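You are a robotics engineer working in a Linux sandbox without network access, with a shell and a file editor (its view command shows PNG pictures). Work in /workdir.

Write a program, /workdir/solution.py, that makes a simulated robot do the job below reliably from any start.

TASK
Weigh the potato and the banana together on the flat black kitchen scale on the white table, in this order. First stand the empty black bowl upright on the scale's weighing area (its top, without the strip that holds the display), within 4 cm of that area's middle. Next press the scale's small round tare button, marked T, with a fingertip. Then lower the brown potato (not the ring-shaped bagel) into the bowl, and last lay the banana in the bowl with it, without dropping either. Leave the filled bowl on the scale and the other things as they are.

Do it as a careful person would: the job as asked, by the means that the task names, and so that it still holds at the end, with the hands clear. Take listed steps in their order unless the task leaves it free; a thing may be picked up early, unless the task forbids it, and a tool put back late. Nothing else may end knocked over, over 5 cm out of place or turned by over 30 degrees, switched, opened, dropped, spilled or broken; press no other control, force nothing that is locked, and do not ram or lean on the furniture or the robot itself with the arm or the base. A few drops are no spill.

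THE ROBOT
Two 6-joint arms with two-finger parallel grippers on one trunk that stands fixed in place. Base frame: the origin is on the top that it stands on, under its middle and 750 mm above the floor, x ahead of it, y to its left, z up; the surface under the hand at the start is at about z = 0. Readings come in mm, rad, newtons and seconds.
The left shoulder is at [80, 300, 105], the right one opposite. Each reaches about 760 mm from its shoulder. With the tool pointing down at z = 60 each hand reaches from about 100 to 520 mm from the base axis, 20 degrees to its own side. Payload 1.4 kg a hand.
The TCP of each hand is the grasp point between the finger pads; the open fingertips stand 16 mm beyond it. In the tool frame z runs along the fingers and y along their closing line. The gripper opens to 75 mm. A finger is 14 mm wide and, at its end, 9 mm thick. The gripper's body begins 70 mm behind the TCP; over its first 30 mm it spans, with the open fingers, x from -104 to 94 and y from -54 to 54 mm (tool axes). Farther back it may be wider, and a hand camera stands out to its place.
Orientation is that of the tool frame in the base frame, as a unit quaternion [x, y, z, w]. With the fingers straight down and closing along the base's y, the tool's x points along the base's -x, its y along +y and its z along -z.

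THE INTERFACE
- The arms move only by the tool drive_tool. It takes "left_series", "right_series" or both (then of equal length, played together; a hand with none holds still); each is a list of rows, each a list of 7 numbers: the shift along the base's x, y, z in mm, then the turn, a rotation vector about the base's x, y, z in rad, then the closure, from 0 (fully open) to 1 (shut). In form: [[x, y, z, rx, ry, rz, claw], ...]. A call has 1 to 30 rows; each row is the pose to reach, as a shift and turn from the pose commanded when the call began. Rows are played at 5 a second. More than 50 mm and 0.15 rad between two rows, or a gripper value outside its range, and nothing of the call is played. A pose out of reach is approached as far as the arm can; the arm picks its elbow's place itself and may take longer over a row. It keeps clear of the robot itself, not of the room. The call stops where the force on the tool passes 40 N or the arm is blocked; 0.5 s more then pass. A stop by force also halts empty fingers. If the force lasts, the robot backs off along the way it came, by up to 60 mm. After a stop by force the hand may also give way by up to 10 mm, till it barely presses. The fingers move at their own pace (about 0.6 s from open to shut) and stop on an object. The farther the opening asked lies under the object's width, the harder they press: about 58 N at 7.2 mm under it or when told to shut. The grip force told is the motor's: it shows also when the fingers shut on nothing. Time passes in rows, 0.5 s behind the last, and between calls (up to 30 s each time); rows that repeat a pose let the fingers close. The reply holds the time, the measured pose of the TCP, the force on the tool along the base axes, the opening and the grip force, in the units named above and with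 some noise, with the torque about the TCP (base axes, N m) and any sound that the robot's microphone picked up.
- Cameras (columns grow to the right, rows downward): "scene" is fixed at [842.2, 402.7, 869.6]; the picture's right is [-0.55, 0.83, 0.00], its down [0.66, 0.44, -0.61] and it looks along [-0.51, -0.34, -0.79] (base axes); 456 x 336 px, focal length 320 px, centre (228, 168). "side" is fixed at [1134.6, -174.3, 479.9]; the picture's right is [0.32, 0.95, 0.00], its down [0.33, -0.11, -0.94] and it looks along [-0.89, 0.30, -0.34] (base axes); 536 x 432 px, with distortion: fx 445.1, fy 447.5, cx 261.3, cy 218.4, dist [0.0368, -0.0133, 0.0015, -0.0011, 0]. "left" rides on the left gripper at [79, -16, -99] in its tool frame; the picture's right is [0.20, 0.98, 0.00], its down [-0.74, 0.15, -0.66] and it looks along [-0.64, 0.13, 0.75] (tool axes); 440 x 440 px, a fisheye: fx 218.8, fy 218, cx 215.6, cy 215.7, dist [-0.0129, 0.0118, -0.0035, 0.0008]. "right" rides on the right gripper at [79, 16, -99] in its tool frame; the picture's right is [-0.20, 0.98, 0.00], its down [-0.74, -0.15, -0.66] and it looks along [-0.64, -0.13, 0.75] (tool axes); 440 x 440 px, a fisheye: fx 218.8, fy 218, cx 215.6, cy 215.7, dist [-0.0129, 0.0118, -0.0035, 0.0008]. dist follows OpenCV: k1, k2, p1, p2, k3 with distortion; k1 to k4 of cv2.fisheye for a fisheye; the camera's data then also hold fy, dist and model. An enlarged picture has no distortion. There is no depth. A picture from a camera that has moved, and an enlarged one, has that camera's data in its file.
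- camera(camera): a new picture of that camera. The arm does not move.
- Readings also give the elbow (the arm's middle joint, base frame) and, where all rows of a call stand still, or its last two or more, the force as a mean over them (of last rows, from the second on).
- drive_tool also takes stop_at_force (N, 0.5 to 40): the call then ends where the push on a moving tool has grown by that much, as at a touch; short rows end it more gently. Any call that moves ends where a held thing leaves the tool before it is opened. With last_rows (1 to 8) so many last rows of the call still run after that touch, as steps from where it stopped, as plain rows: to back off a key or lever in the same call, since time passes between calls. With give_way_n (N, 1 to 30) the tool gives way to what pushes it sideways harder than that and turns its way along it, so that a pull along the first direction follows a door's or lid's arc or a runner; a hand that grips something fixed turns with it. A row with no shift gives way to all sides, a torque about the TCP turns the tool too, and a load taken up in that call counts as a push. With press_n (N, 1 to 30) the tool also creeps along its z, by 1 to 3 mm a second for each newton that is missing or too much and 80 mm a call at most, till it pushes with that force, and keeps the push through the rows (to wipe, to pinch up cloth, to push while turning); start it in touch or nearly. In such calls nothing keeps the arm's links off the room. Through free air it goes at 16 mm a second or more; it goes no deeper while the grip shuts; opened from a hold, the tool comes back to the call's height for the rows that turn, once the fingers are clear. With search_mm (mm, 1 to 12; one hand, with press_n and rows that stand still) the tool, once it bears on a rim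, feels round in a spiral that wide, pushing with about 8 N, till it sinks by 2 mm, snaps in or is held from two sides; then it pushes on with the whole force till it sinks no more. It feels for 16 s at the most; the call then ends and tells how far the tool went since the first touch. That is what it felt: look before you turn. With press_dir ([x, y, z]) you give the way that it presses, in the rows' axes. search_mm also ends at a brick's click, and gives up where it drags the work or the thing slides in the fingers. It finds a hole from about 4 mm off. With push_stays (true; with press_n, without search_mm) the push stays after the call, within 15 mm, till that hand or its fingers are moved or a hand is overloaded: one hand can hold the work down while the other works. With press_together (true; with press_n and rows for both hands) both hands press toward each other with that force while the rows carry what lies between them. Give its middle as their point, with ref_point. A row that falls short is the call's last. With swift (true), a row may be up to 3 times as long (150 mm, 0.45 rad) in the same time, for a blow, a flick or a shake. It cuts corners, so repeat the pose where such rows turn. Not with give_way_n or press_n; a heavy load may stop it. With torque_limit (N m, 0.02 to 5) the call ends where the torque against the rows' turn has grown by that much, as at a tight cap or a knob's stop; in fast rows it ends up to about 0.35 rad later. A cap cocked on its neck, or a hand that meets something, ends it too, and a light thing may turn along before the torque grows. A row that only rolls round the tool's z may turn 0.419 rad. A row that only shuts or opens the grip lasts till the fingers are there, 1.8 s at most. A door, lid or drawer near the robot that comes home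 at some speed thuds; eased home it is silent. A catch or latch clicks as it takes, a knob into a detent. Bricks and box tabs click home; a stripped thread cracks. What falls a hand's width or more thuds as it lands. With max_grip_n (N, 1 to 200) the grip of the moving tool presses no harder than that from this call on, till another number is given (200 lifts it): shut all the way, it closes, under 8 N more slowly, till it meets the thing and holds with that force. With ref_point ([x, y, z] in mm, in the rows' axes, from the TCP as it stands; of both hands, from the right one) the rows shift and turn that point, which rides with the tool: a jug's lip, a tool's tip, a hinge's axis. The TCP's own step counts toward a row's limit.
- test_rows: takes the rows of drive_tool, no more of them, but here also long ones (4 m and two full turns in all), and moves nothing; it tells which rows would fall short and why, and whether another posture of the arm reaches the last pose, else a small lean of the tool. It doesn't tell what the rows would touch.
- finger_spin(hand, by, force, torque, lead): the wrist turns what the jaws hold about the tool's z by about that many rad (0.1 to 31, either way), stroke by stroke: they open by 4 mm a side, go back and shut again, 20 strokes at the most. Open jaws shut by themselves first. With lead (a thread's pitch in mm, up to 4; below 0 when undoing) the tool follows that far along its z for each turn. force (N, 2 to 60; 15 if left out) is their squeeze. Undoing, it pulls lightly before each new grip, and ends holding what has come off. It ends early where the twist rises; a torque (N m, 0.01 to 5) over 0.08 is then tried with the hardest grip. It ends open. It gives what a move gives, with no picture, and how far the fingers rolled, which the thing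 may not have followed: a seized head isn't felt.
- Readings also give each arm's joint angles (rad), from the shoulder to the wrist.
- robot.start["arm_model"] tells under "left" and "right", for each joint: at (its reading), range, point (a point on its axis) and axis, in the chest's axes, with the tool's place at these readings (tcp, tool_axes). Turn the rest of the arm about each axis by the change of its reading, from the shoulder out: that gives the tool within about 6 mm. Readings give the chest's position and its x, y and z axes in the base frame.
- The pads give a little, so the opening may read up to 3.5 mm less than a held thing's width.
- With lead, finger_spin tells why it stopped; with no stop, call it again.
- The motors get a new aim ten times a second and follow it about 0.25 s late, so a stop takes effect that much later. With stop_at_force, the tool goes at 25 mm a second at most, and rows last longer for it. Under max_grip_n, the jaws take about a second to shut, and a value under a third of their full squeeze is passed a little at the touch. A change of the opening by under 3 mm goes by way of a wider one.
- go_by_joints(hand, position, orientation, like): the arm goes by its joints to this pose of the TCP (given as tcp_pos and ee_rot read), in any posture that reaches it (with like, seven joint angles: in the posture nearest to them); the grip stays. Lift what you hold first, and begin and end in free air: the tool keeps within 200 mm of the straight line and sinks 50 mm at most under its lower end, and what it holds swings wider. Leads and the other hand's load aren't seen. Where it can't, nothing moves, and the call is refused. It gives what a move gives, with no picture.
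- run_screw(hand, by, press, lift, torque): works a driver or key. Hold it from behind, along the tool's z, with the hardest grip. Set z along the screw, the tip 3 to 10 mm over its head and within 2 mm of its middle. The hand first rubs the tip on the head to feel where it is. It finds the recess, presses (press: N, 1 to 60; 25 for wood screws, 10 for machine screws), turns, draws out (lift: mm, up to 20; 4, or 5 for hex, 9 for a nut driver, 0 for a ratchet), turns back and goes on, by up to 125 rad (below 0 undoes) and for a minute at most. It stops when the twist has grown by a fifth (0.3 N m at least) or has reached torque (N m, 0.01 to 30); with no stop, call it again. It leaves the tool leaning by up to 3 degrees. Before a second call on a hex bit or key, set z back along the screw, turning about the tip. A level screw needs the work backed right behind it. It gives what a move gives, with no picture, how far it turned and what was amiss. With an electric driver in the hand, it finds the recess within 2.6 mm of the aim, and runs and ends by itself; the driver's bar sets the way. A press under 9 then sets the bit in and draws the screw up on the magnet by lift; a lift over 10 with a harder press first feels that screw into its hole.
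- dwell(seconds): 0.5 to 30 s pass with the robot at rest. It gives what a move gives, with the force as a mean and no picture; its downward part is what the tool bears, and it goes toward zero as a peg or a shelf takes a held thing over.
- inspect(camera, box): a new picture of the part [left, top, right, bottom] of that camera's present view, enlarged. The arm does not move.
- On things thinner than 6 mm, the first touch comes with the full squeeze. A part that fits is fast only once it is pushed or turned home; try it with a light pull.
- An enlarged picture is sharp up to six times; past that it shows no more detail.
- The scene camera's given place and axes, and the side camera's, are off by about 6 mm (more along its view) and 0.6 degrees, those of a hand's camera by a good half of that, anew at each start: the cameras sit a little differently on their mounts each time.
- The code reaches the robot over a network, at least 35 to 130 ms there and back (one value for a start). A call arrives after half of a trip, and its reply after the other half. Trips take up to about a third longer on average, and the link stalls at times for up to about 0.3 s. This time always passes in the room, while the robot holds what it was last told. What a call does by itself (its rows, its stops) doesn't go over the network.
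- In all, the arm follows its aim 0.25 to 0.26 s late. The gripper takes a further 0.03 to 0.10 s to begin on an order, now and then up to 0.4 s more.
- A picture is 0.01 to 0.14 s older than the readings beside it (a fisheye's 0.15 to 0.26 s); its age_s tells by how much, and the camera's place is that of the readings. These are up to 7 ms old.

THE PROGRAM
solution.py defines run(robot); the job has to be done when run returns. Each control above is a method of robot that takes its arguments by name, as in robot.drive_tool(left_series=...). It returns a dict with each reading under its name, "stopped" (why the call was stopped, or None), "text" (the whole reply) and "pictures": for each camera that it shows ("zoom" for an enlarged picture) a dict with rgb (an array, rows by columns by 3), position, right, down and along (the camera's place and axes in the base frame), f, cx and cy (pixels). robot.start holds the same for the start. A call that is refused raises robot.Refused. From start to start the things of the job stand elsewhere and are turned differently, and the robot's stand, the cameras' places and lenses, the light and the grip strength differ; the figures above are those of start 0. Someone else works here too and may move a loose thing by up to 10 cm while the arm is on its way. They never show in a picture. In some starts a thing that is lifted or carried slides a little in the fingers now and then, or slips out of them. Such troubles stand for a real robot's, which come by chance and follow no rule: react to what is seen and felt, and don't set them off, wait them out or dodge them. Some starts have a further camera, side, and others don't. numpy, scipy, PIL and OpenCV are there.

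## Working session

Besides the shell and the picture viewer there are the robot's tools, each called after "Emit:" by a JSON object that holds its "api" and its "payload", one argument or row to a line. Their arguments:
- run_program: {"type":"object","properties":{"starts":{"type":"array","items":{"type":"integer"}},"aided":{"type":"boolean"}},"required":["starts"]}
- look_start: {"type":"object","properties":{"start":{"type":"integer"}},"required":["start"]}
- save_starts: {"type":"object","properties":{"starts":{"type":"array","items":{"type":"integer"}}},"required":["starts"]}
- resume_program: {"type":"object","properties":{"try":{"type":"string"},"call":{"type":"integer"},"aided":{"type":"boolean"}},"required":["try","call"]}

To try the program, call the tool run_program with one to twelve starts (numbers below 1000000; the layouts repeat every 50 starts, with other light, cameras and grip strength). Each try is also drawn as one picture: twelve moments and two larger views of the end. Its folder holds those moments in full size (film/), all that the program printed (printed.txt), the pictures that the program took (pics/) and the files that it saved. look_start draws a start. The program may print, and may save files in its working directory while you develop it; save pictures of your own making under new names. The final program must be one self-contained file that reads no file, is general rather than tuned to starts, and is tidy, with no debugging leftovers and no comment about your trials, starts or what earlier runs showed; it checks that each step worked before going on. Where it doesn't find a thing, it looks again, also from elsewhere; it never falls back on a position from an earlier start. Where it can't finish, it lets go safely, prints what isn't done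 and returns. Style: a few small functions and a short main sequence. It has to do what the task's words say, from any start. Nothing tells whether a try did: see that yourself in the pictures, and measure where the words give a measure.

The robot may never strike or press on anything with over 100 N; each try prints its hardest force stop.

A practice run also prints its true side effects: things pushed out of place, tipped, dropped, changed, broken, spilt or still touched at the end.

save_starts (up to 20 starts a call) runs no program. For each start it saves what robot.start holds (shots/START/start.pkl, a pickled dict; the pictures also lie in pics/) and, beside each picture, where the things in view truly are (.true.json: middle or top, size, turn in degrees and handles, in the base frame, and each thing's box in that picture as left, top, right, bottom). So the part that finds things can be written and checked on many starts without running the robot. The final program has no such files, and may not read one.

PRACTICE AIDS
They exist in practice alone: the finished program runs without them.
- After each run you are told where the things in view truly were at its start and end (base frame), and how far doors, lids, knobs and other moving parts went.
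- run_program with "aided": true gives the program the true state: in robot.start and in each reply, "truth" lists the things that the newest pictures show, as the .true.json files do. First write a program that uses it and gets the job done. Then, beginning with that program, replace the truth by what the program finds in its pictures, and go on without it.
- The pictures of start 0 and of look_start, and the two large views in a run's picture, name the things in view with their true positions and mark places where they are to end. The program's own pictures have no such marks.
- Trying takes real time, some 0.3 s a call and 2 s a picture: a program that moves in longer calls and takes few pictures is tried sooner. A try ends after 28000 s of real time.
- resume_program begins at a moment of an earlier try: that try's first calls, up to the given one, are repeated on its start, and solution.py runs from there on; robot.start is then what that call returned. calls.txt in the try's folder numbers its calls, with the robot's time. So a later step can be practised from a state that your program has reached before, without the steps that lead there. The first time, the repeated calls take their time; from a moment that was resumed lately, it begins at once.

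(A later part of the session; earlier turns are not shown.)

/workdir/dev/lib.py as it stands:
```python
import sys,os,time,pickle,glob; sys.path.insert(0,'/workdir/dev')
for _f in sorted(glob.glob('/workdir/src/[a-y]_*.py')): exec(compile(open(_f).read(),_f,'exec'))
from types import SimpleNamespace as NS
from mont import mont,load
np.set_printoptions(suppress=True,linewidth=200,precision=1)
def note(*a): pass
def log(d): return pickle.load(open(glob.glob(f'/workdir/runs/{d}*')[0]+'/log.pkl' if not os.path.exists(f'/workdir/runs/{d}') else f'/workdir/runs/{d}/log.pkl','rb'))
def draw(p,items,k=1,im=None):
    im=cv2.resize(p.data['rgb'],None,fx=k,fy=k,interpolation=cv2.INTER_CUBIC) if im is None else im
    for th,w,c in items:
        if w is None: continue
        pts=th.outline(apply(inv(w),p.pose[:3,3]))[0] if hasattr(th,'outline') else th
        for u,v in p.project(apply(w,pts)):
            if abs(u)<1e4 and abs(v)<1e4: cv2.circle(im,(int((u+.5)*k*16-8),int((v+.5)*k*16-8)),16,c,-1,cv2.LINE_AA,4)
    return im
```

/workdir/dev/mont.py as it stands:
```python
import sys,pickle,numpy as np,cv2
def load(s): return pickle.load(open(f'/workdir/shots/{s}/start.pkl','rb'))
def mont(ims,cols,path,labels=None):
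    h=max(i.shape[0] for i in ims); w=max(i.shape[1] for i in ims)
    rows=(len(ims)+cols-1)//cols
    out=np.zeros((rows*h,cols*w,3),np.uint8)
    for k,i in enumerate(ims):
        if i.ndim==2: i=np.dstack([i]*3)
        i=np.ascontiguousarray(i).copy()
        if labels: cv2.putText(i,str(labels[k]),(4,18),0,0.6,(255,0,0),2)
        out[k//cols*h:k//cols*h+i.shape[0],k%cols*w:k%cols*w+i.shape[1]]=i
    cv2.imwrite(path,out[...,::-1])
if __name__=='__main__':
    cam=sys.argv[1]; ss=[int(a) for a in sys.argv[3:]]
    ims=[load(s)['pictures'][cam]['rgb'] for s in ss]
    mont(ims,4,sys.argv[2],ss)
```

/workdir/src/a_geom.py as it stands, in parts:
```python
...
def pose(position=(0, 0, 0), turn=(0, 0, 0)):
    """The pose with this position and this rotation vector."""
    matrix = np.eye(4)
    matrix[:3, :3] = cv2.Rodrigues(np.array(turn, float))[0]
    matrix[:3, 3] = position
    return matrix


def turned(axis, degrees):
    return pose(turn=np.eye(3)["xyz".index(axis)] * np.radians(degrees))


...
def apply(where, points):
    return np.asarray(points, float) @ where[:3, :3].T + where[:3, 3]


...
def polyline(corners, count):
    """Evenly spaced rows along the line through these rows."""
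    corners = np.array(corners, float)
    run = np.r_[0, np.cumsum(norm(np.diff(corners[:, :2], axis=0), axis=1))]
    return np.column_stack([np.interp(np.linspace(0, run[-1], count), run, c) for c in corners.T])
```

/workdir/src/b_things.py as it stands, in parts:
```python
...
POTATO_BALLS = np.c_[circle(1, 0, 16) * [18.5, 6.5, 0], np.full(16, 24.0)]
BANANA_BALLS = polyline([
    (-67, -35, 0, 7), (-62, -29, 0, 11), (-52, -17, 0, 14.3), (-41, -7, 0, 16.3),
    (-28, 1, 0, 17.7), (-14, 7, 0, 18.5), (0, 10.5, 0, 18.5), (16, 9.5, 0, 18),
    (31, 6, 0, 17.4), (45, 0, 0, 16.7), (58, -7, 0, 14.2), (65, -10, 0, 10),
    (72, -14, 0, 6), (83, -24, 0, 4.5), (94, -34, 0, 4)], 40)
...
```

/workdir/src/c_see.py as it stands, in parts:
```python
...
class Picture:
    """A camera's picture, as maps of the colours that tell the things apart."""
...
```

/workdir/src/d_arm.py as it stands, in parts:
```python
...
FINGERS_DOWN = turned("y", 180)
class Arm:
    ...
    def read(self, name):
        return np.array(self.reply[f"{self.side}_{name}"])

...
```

View /workdir/view/a.png

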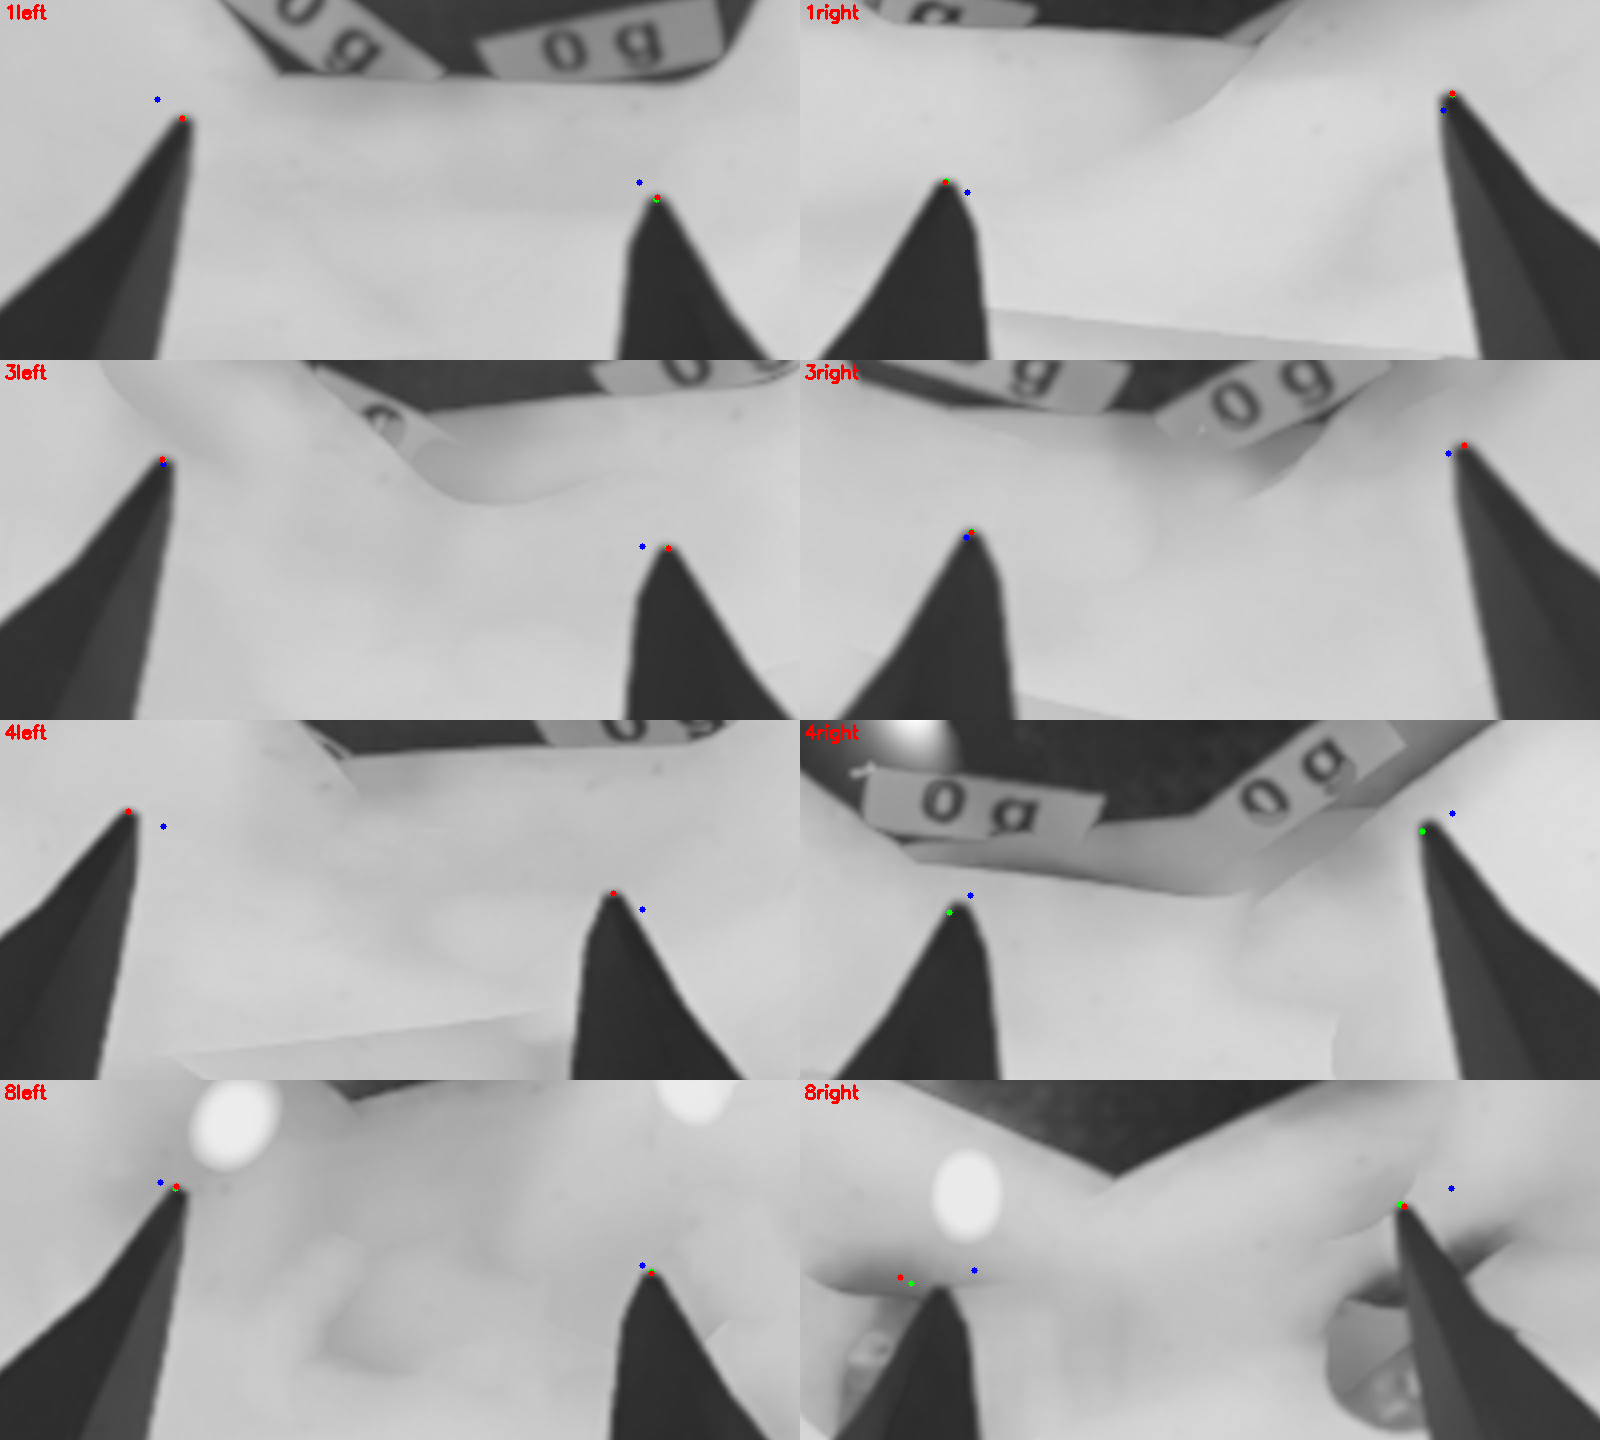

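```bash
cd /workdir && ls runs/005_start6; python3 - <<'E'
import pickle,numpy as np,glob
try:
    L=pickle.load(open('/workdir/runs/005_start6/log.pkl','rb'))
    for e in L:
        r=e[-1]
        if 'left_tcp_pos' not in r and not r.get('pictures'): print(e[0],r.keys(),r['text'][:600]); 
except Exception as x: print(x)
E
grep test_rows runs/005_start6/calls.txt | head -3 | cut -c1-300; head -c 1500 runs/005_start6/printed.txt; cat dev/t4.py | head -30
```

```text
calls.txt
film
film.png
log.pkl
pics
printed.txt
solution.py
25 35.6 s test_rows
[1219.7  502.5  662.7]
dict_keys(['stopped', 'text', 'taken', 'truth', 'pictures']) taken
{'stopped': None, 'text': 'left hand would fall short: row 1 (row 1: joint 4 at its end (1 is at the shoulder); short by 69.0 mm and 0.0 rad; no clear posture reaches the last pose from here; it does with the tool turned by [0.175, -0.489, 0.122] rad about the base axes)', 'left hand would fall short': 'row 1 (row 1: joint 4 at its end (1 is at the shoulder); short by 69.0 mm and 0.0 rad; no clear posture reaches the last pose from here; it does with the tool turned by [0.175, -0.489, 0.122] rad about the base axes)', 'truth': [{'name': 'takeout bowl', 'centre': [390.0, -253.0, 35.0], 'size': [171.0, 171.0, 70.0], 'yaw': 112.0, 'tilt': 0, 'foot_top_z': [0.0, 70.0]}, {'name': 'kitchen scale pan', 'top': [238.0, 20.0, 18.0], 'size': [146.0, 140.0], 'yaw': -90.0}, {'name': 'kitchen scale tare button', 'centre': [134.0, -35.0, 19.0], 'handles': [[134.0, -35.0, 21.0]], 'moves': 'slides', 'axis': [0.0, 0.0, -1.0], 'now': -0.0, 'shut_open': [0.0, 2.0]}, {'name': 'potato', 'centre': [405.0, 239.0, 24.0], 'size': [85.0, 61.0, 48.0], 'yaw': -168.0, 'tilt': 0, 'foot_top_z': [0.0, 48.0]}, {'name': 'banana', 'centre': [445.0, -58.0, 16.0], 'corners': [[506.0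, -2.0, 18.0], [346.0, -48.0, 16.0], [387.0, -78.0, 14.0], [507.0, -40.0, 13.0]], 'top_z': 35.0}, {'name': 'raisin bagel', 'centre': [410.0, 143.0, 19.0], 'corners': [[393.0, 192.0, 15.0], [361.0, 119.0, 16.0], [431.0, 95.0, 21.0], [458.0, 163.0, import pickle,sys,glob,os,json
sys.path.insert(0,'dev')
from mont import mont,load
from base import *
from scipy.optimize import least_squares
from scipy.ndimage import map_coordinates, distance_transform_edt as edt
def topv(p,c,half,z,res=1.0):
    g=np.arange(-half,half,res)
    X,Y=np.meshgrid(c[0]+g,c[1]+g)
    uv=project(p,np.dstack([X,Y,np.full_like(X,z)])).astype(np.float32)
    return cv2.remap(p['rgb'],uv[...,0],uv[...,1],cv2.INTER_LINEAR)
def truth(s):
    T={}
    for f in glob.glob(f'/workdir/shots/{s}/pics/*.true.json'):
        for t in json.load(open(f))['things']: T[t['name']]=t
    return T
if __name__=='__main__':
  L=pickle.load(open('runs/003_start1/log.pkl','rb'))
  p=[r['pictures']['zoom'] for t,r in L if t=='sceneban'][0]
  im=topv(p,(220,110),110,17,.25).astype(float)
  m=((im[...,1]-im[...,2])>35)&(im[...,1]>.8*im[...,0])
  from scipy.ndimage import binary_fill_holes,label
  lab,n=label(binary_fill_holes(m)); m=lab==np.argmax(np.bincount(lab.ravel())[1:])+1
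  D=edt(m)*.25
  ys,xs=np.nonzero(m); P=np.c_[xs,ys]*.25+[110,0]
  w=D[m]; c=(P*w[:,None]).sum(0)/w.sum(); print('com',c)
  # medial points by angle about centre of curvature
  cc=np.array([235,20.]); a=np.degrees(np.arctan2(*(P-cc).T[::-1])); print(a.min(),a.max())
  out=[]
  for k in np.linspace(a.min()+1,a.max()-1,28):
```

View /workdir/start0/pics/000_scene.png

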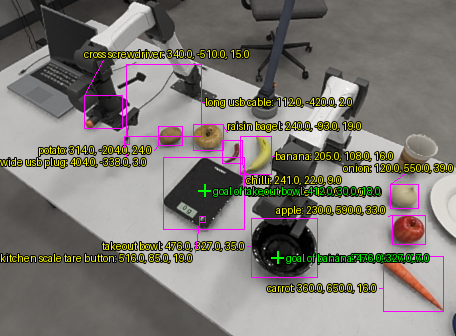

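```bash
cd /workdir && cat > dev/lay2.py <<'E'
from lib import *
import json
def truth(s):
    T={}
    for f in glob.glob(f'/workdir/shots/{s}/pics/*.true.json'):
        for t in json.load(open(f))['things']: T[t['name']]=t
    return T
if __name__=='__main__':
  for s in range(30):
    T=truth(s); c=lambda n: tuple(int(x) for x in T[n]['centre'][:2]) if n in T else None
    p=T['potato']; P=pose(p['centre'])@turned('z',p['yaw'])
    b=apply(inv(P),T['raisin bagel']['centre'])[:2]
    near=sorted((norm(np.array(t['centre'][:2])-T['takeout bowl']['centre'][:2]).round(),n) for n,t in T.items() if 'centre' in t and n!='takeout bowl')[0]
    print(s,'scale',c('kitchen scale'),'bowl',c('takeout bowl'),near[1],int(near[0]),'pot',c('potato'),int(p['yaw']),'bagel in pot',b.round(),'ban',c('banana'),'chilli',c('chilli'))
E
cd dev; python3 lay2.py
```

```text
0 scale (430, 30) bowl (476, 327) kitchen scale tare button 245 pot (314, -204) 154 bagel in pot [115. -67.] ban (205, 108) chilli (241, 22)
1 scale (430, 30) bowl (240, 309) banana 204 pot (358, -155) -81 bagel in pot [ -80. -107.] ban (205, 108) chilli (241, 22)
2 scale (380, 30) bowl (444, 270) kitchen scale tare button 186 pot (384, -125) 127 bagel in pot [142. 136.] ban (155, 108) chilli (191, 22)
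3 scale (380, -20) bowl (448, 273) kitchen scale tare button 239 pot (288, -174) 4 bagel in pot [-96.  38.] ban (155, 58) chilli (191, -28)
4 scale (430, -20) bowl (497, 217) kitchen scale tare button 183 pot (241, -283) 92 bagel in pot [140.  -4.] ban (205, 58) chilli (241, -28)
5 scale (430, 30) bowl (336, 330) banana 258 pot (296, -249) -117 bagel in pot [-114. -121.] ban (205, 108) chilli (241, 22)
6 scale (220, 20) bowl (390, -253) banana 203 pot (405, 239) -168 bagel in pot [15. 95.] ban (445, -58) chilli (409, 28)
7 scale (380, 80) bowl (396, 321) kitchen scale tare button 199 pot (259, -195) 108 bagel in pot [166.  19.] ban (155, 158) chilli (191, 72)
8 scale (220, 120) bowl (408, -147) banana 193 pot (244, 332) 40 bagel in pot [  70. -175.] ban (445, 42) chilli (409, 128)
9 scale (220, 120) bowl (391, -161) banana 210 pot (231, 371) 9 bagel in pot [ 157. -154.] ban (445, 42) chilli (409, 128)
10 scale (380, -20) bowl (377, 164) kitchen scale tare button 157 pot (431, -216) 12 bagel in pot [-221.  122.] ban (155, 58) chilli (191, -28)
11 scale (430, -20) bowl (416, 299) kitchen scale tare button 282 pot (510, -214) 67 bagel in pot [-40. 276.] ban (205, 58) chilli (241, -28)
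12 scale (430, 30) bowl (426, 396) carrot 262 pot (266, -287) -72 bagel in pot [-193.   35.] ban (205, 108) chilli (241, 22)
13 scale (430, 30) bowl (355, 311) banana 252 pot (310, -296) -38 bagel in pot [-180.  117.] ban (205, 108) chilli (241, 22)
14 scale None bowl (331, 422) apple 240 pot (412, -190) 10 bagel in pot [-144.  175.] ban (205, 158) chilli None
15 scale (430, 30) bowl (381, 368) apple 268 pot (247, -196) 143 bagel in pot [ 68. -78.] ban (205, 108) chilli (241, 22)
16 scale (380, 80) bowl (399, 354) kitchen scale tare button 229 pot (270, -229) 111 bagel in pot [202.   8.] ban (155, 158) chilli (191, 72)
17 scale (380, 30) bowl (305, 351) apple 270 pot (239, -208) 35 bagel in pot [ 26. 122.] ban (155, 108) chilli (191, 22)
18 scale (430, 30) bowl (247, 311) banana 207 pot (496, -196) 74 bagel in pot [ 28. 274.] ban (205, 108) chilli (241, 22)
19 scale (380, 30) bowl (248, 303) banana 216 pot (256, -199) 116 bagel in pot [124.  13.] ban (155, 108) chilli (191, 22)
20 scale (430, 30) bowl (299, 356) apple 244 pot (413, -238) 99 bagel in pot [170. 148.] ban (205, 108) chilli (241, 22)
21 scale (430, -20) bowl (326, 210) banana 194 pot (480, -170) 30 bagel in pot [-194.  143.] ban (205, 58) chilli (241, -28)
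22 scale (430, 80) bowl (341, 312) banana 205 pot (318, -197) -55 bagel in pot [-171.   24.] ban (205, 158) chilli (241, 72)
23 scale (380, 30) bowl (287, 274) banana 212 pot (408, -217) -42 bagel in pot [-245.  -54.] ban (155, 108) chilli (191, 22)
24 scale (430, 30) bowl (494, 291) kitchen scale tare button 207 pot (296, -229) 74 bagel in pot [115.  91.] ban (205, 108) chilli (241, 22)
25 scale (380, 80) bowl (426, 376) kitchen scale tare button 244 pot (333, -186) -30 bagel in pot [-195.   52.] ban (155, 158) chilli (191, 72)
26 scale (430, 30) bowl (337, 327) banana 256 pot (457, -255) -33 bagel in pot [-270.   18.] ban (205, 108) chilli (241, 22)
27 scale (430, 30) bowl (289, 304) banana 213 pot (449, -144) 101 bagel in pot [ 90. 195.] ban (205, 108) chilli (241, 22)
28 scale (430, 30) bowl (510, 298) kitchen scale tare button 213 pot (416, -156) -54 bagel in pot [-154. -105.] ban (205, 108) chilli (241, 22)
29 scale (430, 30) bowl (307, 323) banana 238 pot (318, -278) -129 bagel in pot [ -95. -177.] ban (205, 108) chilli (241, 22)
```

```bash
cd /workdir && python3 - <<'E'
import pickle
for d in ('003_start1','005_start6'):
    L=pickle.load(open(f'/workdir/runs/{d}/log.pkl','rb'))
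    print(d,[(i,e[0]) for i,e in enumerate(L) if e[-1].get('pictures')])
E
ls -t view | head -30
```

```text
003_start1 [(0, 'start'), (1, 'sceneban'), (2, 'scenebowl'), (3, 'scenebtn'), (4, 'sideban'), (5, 'sidebowl'), (6, 'sidebtn'), (7, 'grip'), (9, 'grip'), (10, 'shut'), (13, 'view'), (14, 'sideview'), (17, 'view'), (18, 'sideview'), (21, 'view'), (22, 'sideview'), (25, 'view'), (26, 'sideview'), (29, 'view'), (30, 'sideview'), (33, 'view'), (34, 'sideview'), (37, 'view'), (38, 'sideview'), (41, 'view'), (42, 'sideview'), (45, 'view'), (46, 'sideview')]
005_start6 [(0, 'start'), (2, 'sceneban'), (3, 'scenebowl'), (4, 'scenepot'), (5, 'sideban'), (6, 'sidebowl'), (7, 'sidepot'), (9, 'grip'), (11, 'grip'), (13, 'grip'), (15, 'hand'), (17, 'grip'), (19, 'grip'), (21, 'grip'), (23, 'hand'), (24, 'x')]
a.png
b.png
c.png
```

```bash
cd /workdir && cat > dev/tg.py <<'E'
from lib import *
L=pickle.load(open('/workdir/runs/005_start6/log.pkl','rb'))
ims=[]
for i in (9,11,13,17,19,21):
    r=L[i-1][1]; p=Picture(L[i][1]['pictures']['zoom']); side='left' if i<15 else 'right'
    print(i,r['left_tcp_pos'],r['right_tcp_pos'],r['left_opening'],r['right_opening'],p.data['rgb'].shape)
    im=p.data['rgb'].copy()
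    ims.append(im)
mont(ims,3,'/workdir/view/a.png')
E
cd dev; python3 tg.py
```

```text
9 [399.2, 148.5, 137.5] [198.4, -451.2, 150.2] 75.3 75.0 (434, 536, 3)
11 [400.6, 152.0, 142.2] [198.3, -451.1, 150.2] 75.3 75.0 (434, 536, 3)
13 [399.1, 150.0, 139.0] [198.3, -451.1, 150.1] 75.3 75.0 (434, 536, 3)
17 [400.1, 149.2, 140.7] [198.3, -451.0, 150.1] 0.1 75.0 (434, 536, 3)
19 [399.5, 149.7, 139.5] [198.3, -451.0, 150.1] 0.1 75.0 (434, 536, 3)
21 [399.3, 150.9, 139.5] [198.3, -451.0, 150.1] 0.1 75.0 (434, 536, 3)
```

View /workdir/view/a.png

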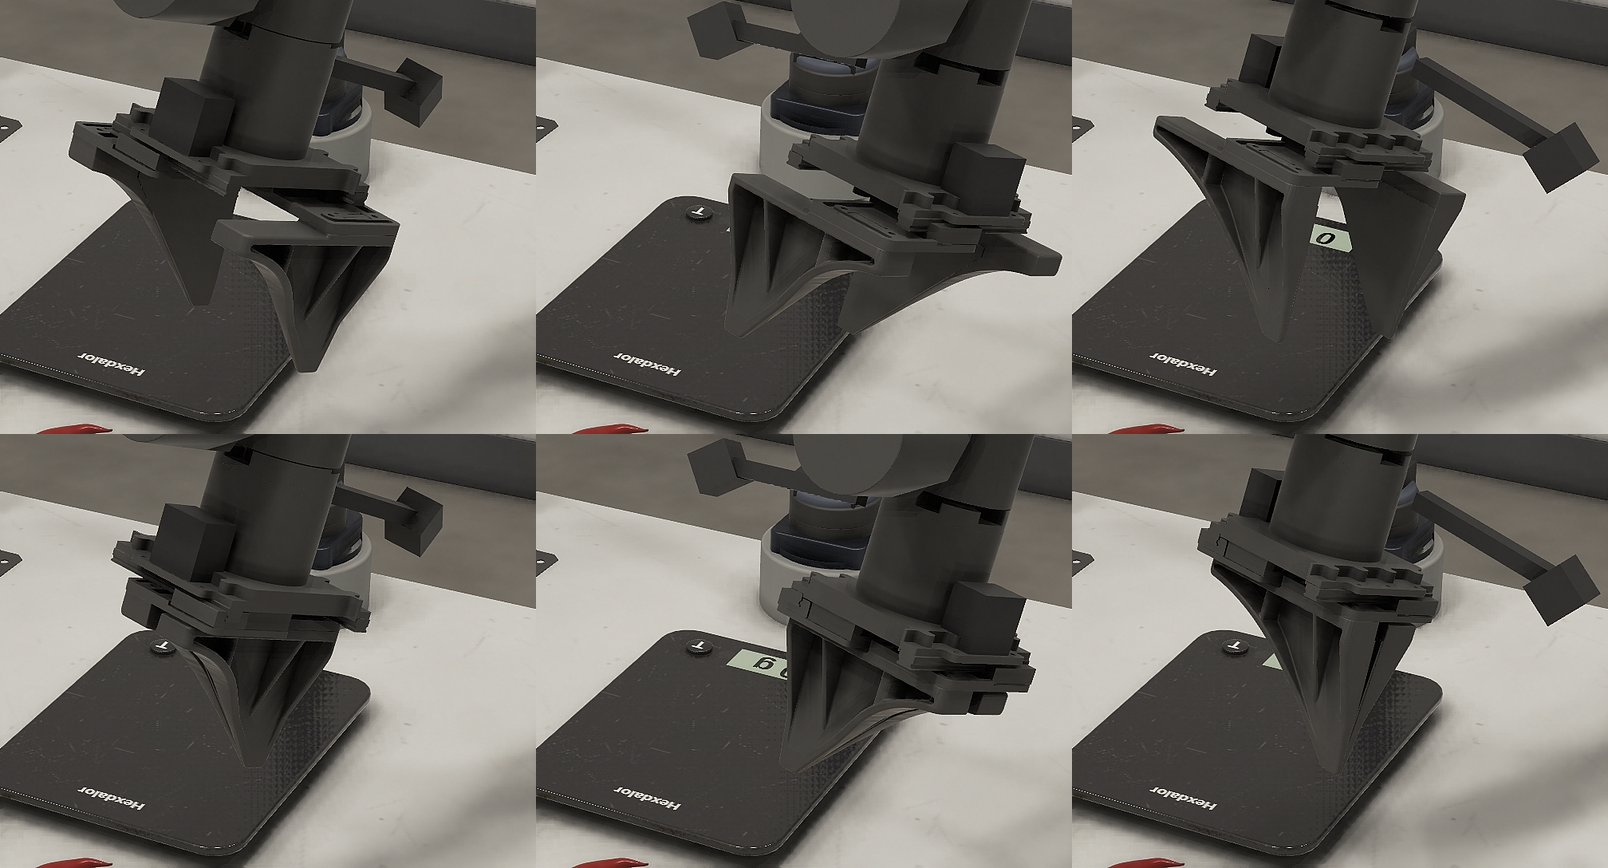

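```bash
cd /workdir && cat > dev/tg.py <<'E'
from lib import *
L=pickle.load(open('/workdir/runs/005_start6/log.pkl','rb'))
FINGER = polyline([(16,0,-6,6,4),(0,0,-13,8,9),(-20,0,-25,12,15),(-40,0,-45,15,21),(-55,0,-90,18,26),(-70,0,-104,20,28)],18)
def hand_points(gap):
    P=[(x,s*(gap/2+y),z) for z,_,a,b,t in FINGER for x in np.linspace(a,b,5) for y in (0,t) for s in (1,-1)]
    P+=list(itertools.product(np.linspace(-104,20,7),(-54,54),(-70,-100)))
    P+=list(itertools.product((64,94),(-31,0),(-84,-114)))
    return np.array(P)
ims=[]
for i in (9,11,13,17,19,21):
    r=L[i-1][1]; p=Picture(L[i][1]['pictures']['zoom'])
    T=pose(r['left_tcp_pos'],Rotation.from_quat(r['left_ee_rot']).as_rotvec())
    ims.append(draw(p,[(hand_points(r['left_opening']),T,(255,255,0))]))
mont(ims,3,'/workdir/view/a.png')
E
cd dev; python3 tg.py
```

```text
(no output)
```

View /workdir/view/a.png

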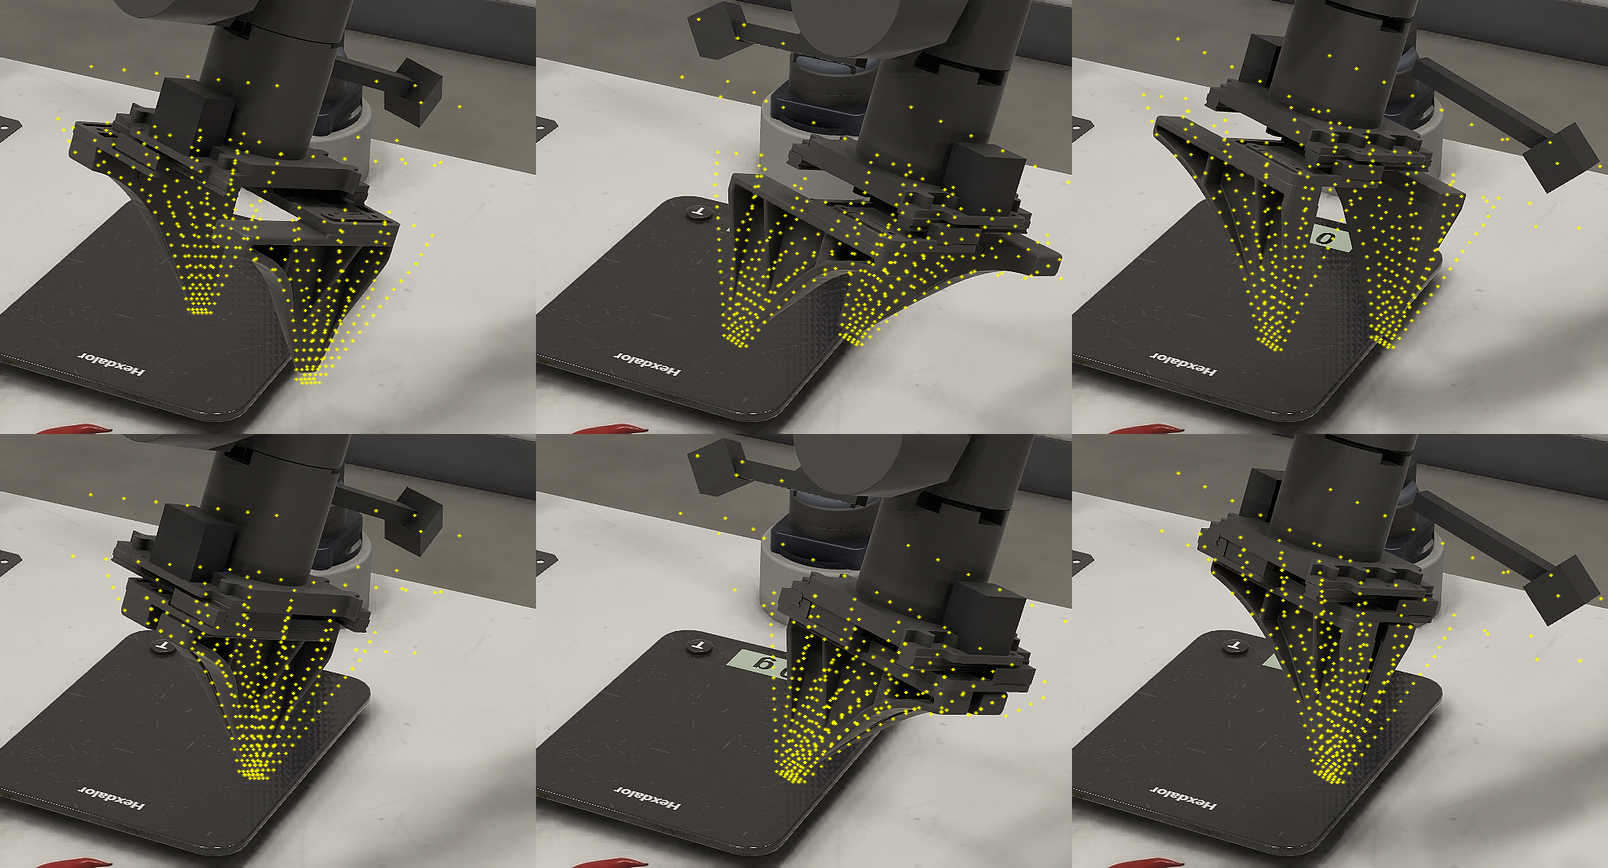

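```bash
cd /workdir && cat > dev/nest.py <<'E'
from lib import *
FINGER = polyline([(16,0,-6,6,4),(0,0,-13,8,9),(-20,0,-25,12,15),(-40,0,-45,15,21),(-55,0,-90,18,26),(-70,0,-104,20,28)],12)
def hand_points(gap,m):
    P=[(x,s*(gap/2+y),z,m) for z,_,a,b,t in FINGER for x in np.linspace(a,b,3) for y in (0,t) for s in (1,-1)]
    return np.array(P)
PROF=polyline([(0,7),(48,7),(54,11),(58,20),(62,40),(69,60),(75,70),(85.5,70)],60)
def rest(P,rad,pot):
    r=norm(P[...,:2],axis=-1)
    g=rad[:,None]**2-(r[...,None]-PROF[:,0])**2
    a=np.where(g>0,PROF[:,1]+np.sqrt(abs(g)),-1e3).max(-1)
    g=(rad[:,None]+pot[:,3])**2-((P[...,None,:2]-pot[:,:2])**2).sum(-1)
    b=np.where(g>0,pot[:,2]+np.sqrt(abs(g)),-1e3).max(-1)
    return (np.maximum(a,b)-P[...,2]).max(-1)
B=BANANA_BALLS; w=B[:,3]**2; com=(B[:,:3]*w[:,None]).sum(0)/w.sum(); print(com)
G=pose((0,10.5,0))@FINGERS_DOWN
H=hand_points(43,3); H[:,:3]=apply(G,H[:,:3])
from scipy.optimize import differential_evolution as de
for off in [(0,0),(0,-8),(0,-14),(0,-22),(-14,0),(10,-10)]:
  for rollmax in (1,30,90):
    pot=POTATO_BALLS+[*off,31,0]
    def W(x): return pose((x[0],x[1],0))@turned('z',x[2])@turned('y',x[3])@turned('x',x[4])@pose(-com)
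    def f(x):
        T=W(x); z=rest(apply(T,B[:,:3]),B[:,3],pot); zh=rest(apply(T,H[:,:3]),H[:,3],pot) if rollmax<90 else -99
        return max(z,zh)
    r=de(f,[(-40,40),(-40,40),(-180,180),(-50,50),(-rollmax,rollmax)],seed=1,popsize=25,maxiter=60,polish=False,tol=1e-4)
    T=W(r.x); print(off,rollmax,'com z %.1f'%r.fun,r.x,'banana only %.1f'%rest(apply(T,B[:,:3]),B[:,3],pot),'ends',apply(T,B[[0,-1],:3])+[0,0,r.fun])
E
cd dev; python3 nest.py | tr -d '\n' | sed 's/(/\n(/g'
```

```text
[ 0.6 -0.2  0. ]
(0, 0) 1 com z 73.1 [ -8.1 -27.1 166.   -3.5  -1. ] banana only 73.1 ends [[ 65.8  -9.7  69.5] [-90.3  28.2  79.4]]
(0, 0) 30 com z 69.4 [ -2.3  20.8  -6.2  -0.8 -19.4] banana only 69.4 ends [[-73.1  -4.4  80.1] [ 87.  -20.9  81.9]]
(0, 0) 90 com z 64.1 [ -1.5  31.   -4.8  -2.3 -36.8] banana only 64.1 ends [[-71.9   9.   82.1] [ 88.4  -3.7  88.1]]
(0, -8) 1 com z 70.9 [  4.5  27.2  10.4 -11.2  -0.7] banana only 70.9 ends [[-54.5 -19.   58.2] [100.6  10.5  89.5]]
(0, -8) 30 com z 68.4 [  1.9  16.7 -17.7  -2.2 -22.3] banana only 68.4 ends [[-72.7   6.8  79. ] [ 80.8 -41.3  84.7]]
(0, -8) 90 com z 52.6 [ 25.3  26.4 -30.6 -31.    3.1] banana only 52.6 ends [[-41.4  25.5  16.1] [ 77.8 -43.9  99.2]]
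(0, -14) 1 com z 67.5 [  5.9  25.6   4.8 -14.    1. ] banana only 67.4 ends [[-56.4 -14.5  50.6] [ 99.2  -0.5  89.6]]
(0, -14) 30 com z 67.2 [ -0.6  18.7  -5.2  -1.4 -19.8] banana only 67.2 ends [[-71.2  -7.8  77.4] [ 89.2 -21.3  80.9]]
(0, -14) 90 com z 48.7 [ 24.5  22.  -28.4 -34.5 -11.8] banana only 48.7 ends [[-44.2  20.5  16.3] [ 73.1 -41.8 107.3]]
(0, -22) 1 com z 61.7 [  9.8  22.  -11.3 -34.6   0.9] banana only 60.7 ends [[-51.2  -1.2  22.8] [ 79.  -26.2 114.2]]
(0, -22) 30 com z 57.9 [ 10.6  23.   -7.5 -23.8  22.4] banana only 57.7 ends [[-49.7  -1.4  18.5] [ 96.4 -19.8  83.7]]
(0, -22) 90 com z 56.4 [ -3.   18.7  -3.1  -2.  -60.8] banana only 56.4 ends [[-72.4   5.4  84.3] [ 88.3  -2.7  89.1]]
(-14, 0) 1 com z 72.1 [ 22.  -18.2 -96.8 -13.2  -0.9] banana only 72.1 ends [[  -4.7   51.4   57.2] [ -22.4 -104.4   93.8]]
(-14, 0) 30 com z 69.0 [ 15.8  11.1 -63.3  -1.7 -21. ] banana only 68.9 ends [[-43.7  57.2  79.4] [ 29.5 -86.1  83.9]]
(-14, 0) 90 com z 57.8 [  37.   -14.7 -102.4  -27.3   19.1] banana only 57.8 ends [[ 16.7  45.9  16.7] [-13.2 -93.8  90.8]]
(10, -10) 1 com z 69.1 [-10.3  24.9  41.2 -12.4  -1. ] banana only 69.0 ends [[-37.2 -44.8  55.2] [ 80.5  59.5  89.8]]
(10, -10) 30 com z 68.0 [ -7.3  18.1   9.9  -0.6 -20.5] banana only 67.8 ends [[-68.4 -25.6  79.5] [ 90.    3.   80.7]]
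(10, -10) 90 com z 60.0 [ -8.9  23.7   9.3  -1.1 -47.1] banana only 60.0 ends [[-72.2 -10.6  84.2] [ 86.5  16.1  86.6]]
```

```bash
cd /workdir && cat > dev/nest2.py <<'E'
exec(open('/workdir/dev/nest.py').read().split('from scipy.optimize import diff')[0])
from scipy.optimize import differential_evolution as de
H0=hand_points(40,3)
def grasp(gx,lean,dz):
    y=np.interp(gx,B[:,0],B[:,1]); a=np.degrees(np.arctan2(np.interp(gx+5,B[:,0],B[:,1])-np.interp(gx-5,B[:,0],B[:,1]),10))
    return pose((gx,y,dz))@turned('z',a)@turned('y',lean)@FINGERS_DOWN
for off in [(0,-10),(0,-15),(8,-13),(-8,-13)]:
 for heel in (0,180):
  for m in (0,3):
    pot=POTATO_BALLS+[*off,31,0]
    def W(x): return pose((x[0],x[1],0))@turned('z',x[2])@turned('y',x[3])@turned('x',x[4])@pose(-com)
    def f(x):
        T=W(x); z=rest(apply(T,B[:,:3]),B[:,3]+m,pot); zh=rest(apply(T@grasp(x[5],x[6],3)@turned('z',heel),H0[:,:3]),H0[:,3],pot)
        return max(z,zh)
    r=de(f,[(-10,45),(0,40),(-80,30),(-50,-15),(-40,40),(-15,35),(-25,25)],seed=1,popsize=20,maxiter=70,polish=False,tol=1e-4)
    T=W(r.x); print(off,heel,m,'com z %.1f'%r.fun,r.x,'banana only %.1f'%rest(apply(T,B[:,:3]),B[:,3],pot),'ends',*(apply(T,B[[0,-1],:3])+[0,0,r.fun]).round())
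E
cd dev; time python3 nest2.py
```

```text
[ 0.6 -0.2  0. ]
(0, -10) 0 0 com z 56.7 [ 25.2  19.1 -39.1 -27.1  21.6  34.5   9.1] banana only 56.7 ends [-37.  28.  15.] [ 74. -61.  88.]
(0, -10) 0 3 com z 59.0 [ 29.9  21.4 -41.4 -30.2  14.5  34.5 -22.3] banana only 55.6 ends [-33.  32.  18.] [ 72. -59.  99.]
(0, -10) 180 0 com z 56.7 [ 24.8  19.8 -37.2 -26.1  23.2  34.9   5.3] banana only 56.7 ends [-38.  27.  15.] [ 78. -59.  86.]
(0, -10) 180 3 com z 59.4 [ 30.4  20.5 -42.7 -29.8  15.3  34.7  19.8] banana only 55.6 ends [-32.  32.  18.] [ 71. -61.  98.]
(0, -15) 0 0 com z 55.8 [ 20.3  17.4 -31.1 -26.1  20.5  34.4   6.3] banana only 55.8 ends [-44.  18.  15.] [ 80. -56.  86.]
(0, -15) 0 3 com z 58.5 [ 28.2  14.9 -45.  -29.7  15.4  34.5  16.8] banana only 55.5 ends [-34.  30.  17.] [ 66. -69.  97.]
(0, -15) 180 0 com z 55.8 [ 21.   17.2 -32.7 -28.3  17.6  35.    8.2] banana only 55.8 ends [-43.  19.  15.] [ 77. -57.  91.]
(0, -15) 180 3 com z 58.2 [ 27.5  15.4 -43.4 -28.7  16.4  34.9  16.4] banana only 55.1 ends [-35.  29.  17.] [ 68. -68.  95.]
(8, -13) 0 0 com z 56.2 [ 16.   24.2 -17.1 -26.3  21.9  33.7   4.8] banana only 56.2 ends [-46.   9.  15.] [ 92. -32.  86.]
(8, -13) 0 3 com z 58.4 [ 26.8  22.5 -34.7 -32.9   8.9  34.9 -24.7] banana only 55.4 ends [-37.  25.  17.] [ 75. -51. 105.]
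(8, -13) 180 0 com z 56.1 [ 16.9  23.2 -19.4 -26.   22.1  34.2   3.6] banana only 56.1 ends [-46.  11.  15.] [ 91. -36.  86.]
(8, -13) 180 3 com z 58.7 [ 23.7  23.  -30.3 -29.2  15.8  34.7  11.4] banana only 55.3 ends [-40.  22.  17.] [ 82. -48.  96.]
(-8, -13) 0 0 com z 55.9 [ 25.4  12.4 -46.6 -26.2  21.7  28.5  -2.7] banana only 55.9 ends [-36.  30.  15.] [ 64. -74.  86.]
(-8, -13) 0 3 com z 58.4 [ 30.1  17.8 -43.2 -31.7  11.1  34.8 -24.5] banana only 55.4 ends [-33.  30.  17.] [ 68. -63. 102.]
(-8, -13) 180 0 com z 56.0 [ 24.5  15.3 -40.  -26.6  22.   34.8   5.4] banana only 55.9 ends [-38.  26.  14.] [ 73. -66.  86.]
(-8, -13) 180 3 com z 58.6 [ 29.9  13.9 -49.4 -28.6  16.8  34.9  18. ] banana only 55.3 ends [-31.  34.  17.] [ 62. -73.  95.]
real	2m11.084s
user	2m10.828s
sys	0m0.175s
```

```bash
cd /workdir/dev && python3 - <<'E'
from lay2 import *
from collections import defaultdict
D=defaultdict(set)
for s in range(30):
    for n,t in truth(s).items():
        if 'centre' in t and not any(k in n for k in('bowl','scale','potato','banana','bagel','chilli')): D[n].add((*[int(x) for x in t['centre'][:2]],int(t.get('foot_top_z',[0,t.get('top_z',0)])[1])))
    st=load(s)
    if abs(st['left_tcp_pos'][1]-297)>15 or abs(st['right_tcp_pos'][1]+297)>15 or min(st['left_tcp_pos'][2],st['right_tcp_pos'][2])<110: print(s,st['left_tcp_pos'],st['right_tcp_pos'],st['left_joint angles'])
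for n,v in D.items(): print(n,sorted(v)[:6])
print(list(truth(14)))
E
python3 mont.py scene ../view/a.png 14 6 10 4
```

```text
14 [187.0, 625.5, 109.3] [398.6, -297.5, 130.8] [-1.084, 0.368, 0.0, 1.45, 1.321, 1.578, -1.08]
wide usb plug [(246, 388, 7), (246, 488, 7), (354, -388, 7), (354, -338, 7), (354, -288, 7), (404, -388, 7)]
cross screwdriver [(290, -560, 31), (290, -510, 31), (290, -460, 31), (310, 560, 31), (340, -560, 31), (340, -510, 31)]
long usb cable [(62, -470, 2), (62, -420, 2), (62, -370, 2), (112, -470, 2), (112, -420, 2), (112, -370, 2)]
carrot [(290, -600, 32), (290, -500, 32), (310, 600, 32), (310, 650, 32), (310, 700, 32), (360, 600, 32)]
apple [(180, 540, 65), (180, 590, 65), (180, 640, 65), (230, 540, 65), (230, 590, 65), (230, 640, 65)]
laptop power button [(230, -629, 0), (230, -579, 0), (280, -679, 0), (280, -629, 0), (280, -579, 0), (370, 679, 0)]
onion [(70, 500, 78), (70, 550, 78), (120, 500, 78), (120, 550, 78), (120, 600, 78), (530, -500, 78)]
tape wad [(5, -458, 8), (5, -408, 8), (5, -358, 8)]
slim usb plug [(736, 400, 7)]
paper cup [(-20, 580, 112), (670, -380, 112)]
dinner plate [(50, 800, 25), (600, -600, 25)]
hex key [(260, 870, 5), (390, -670, 5)]
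['takeout bowl', 'kitchen scale pan', 'kitchen scale tare button', 'potato', 'banana', 'apple', 'onion', 'wide usb plug', 'carrot', 'cross screwdriver', 'paper cup', 'dinner plate', 'hex key', 'raisin bagel', 'long usb cable', 'laptop power button']
```

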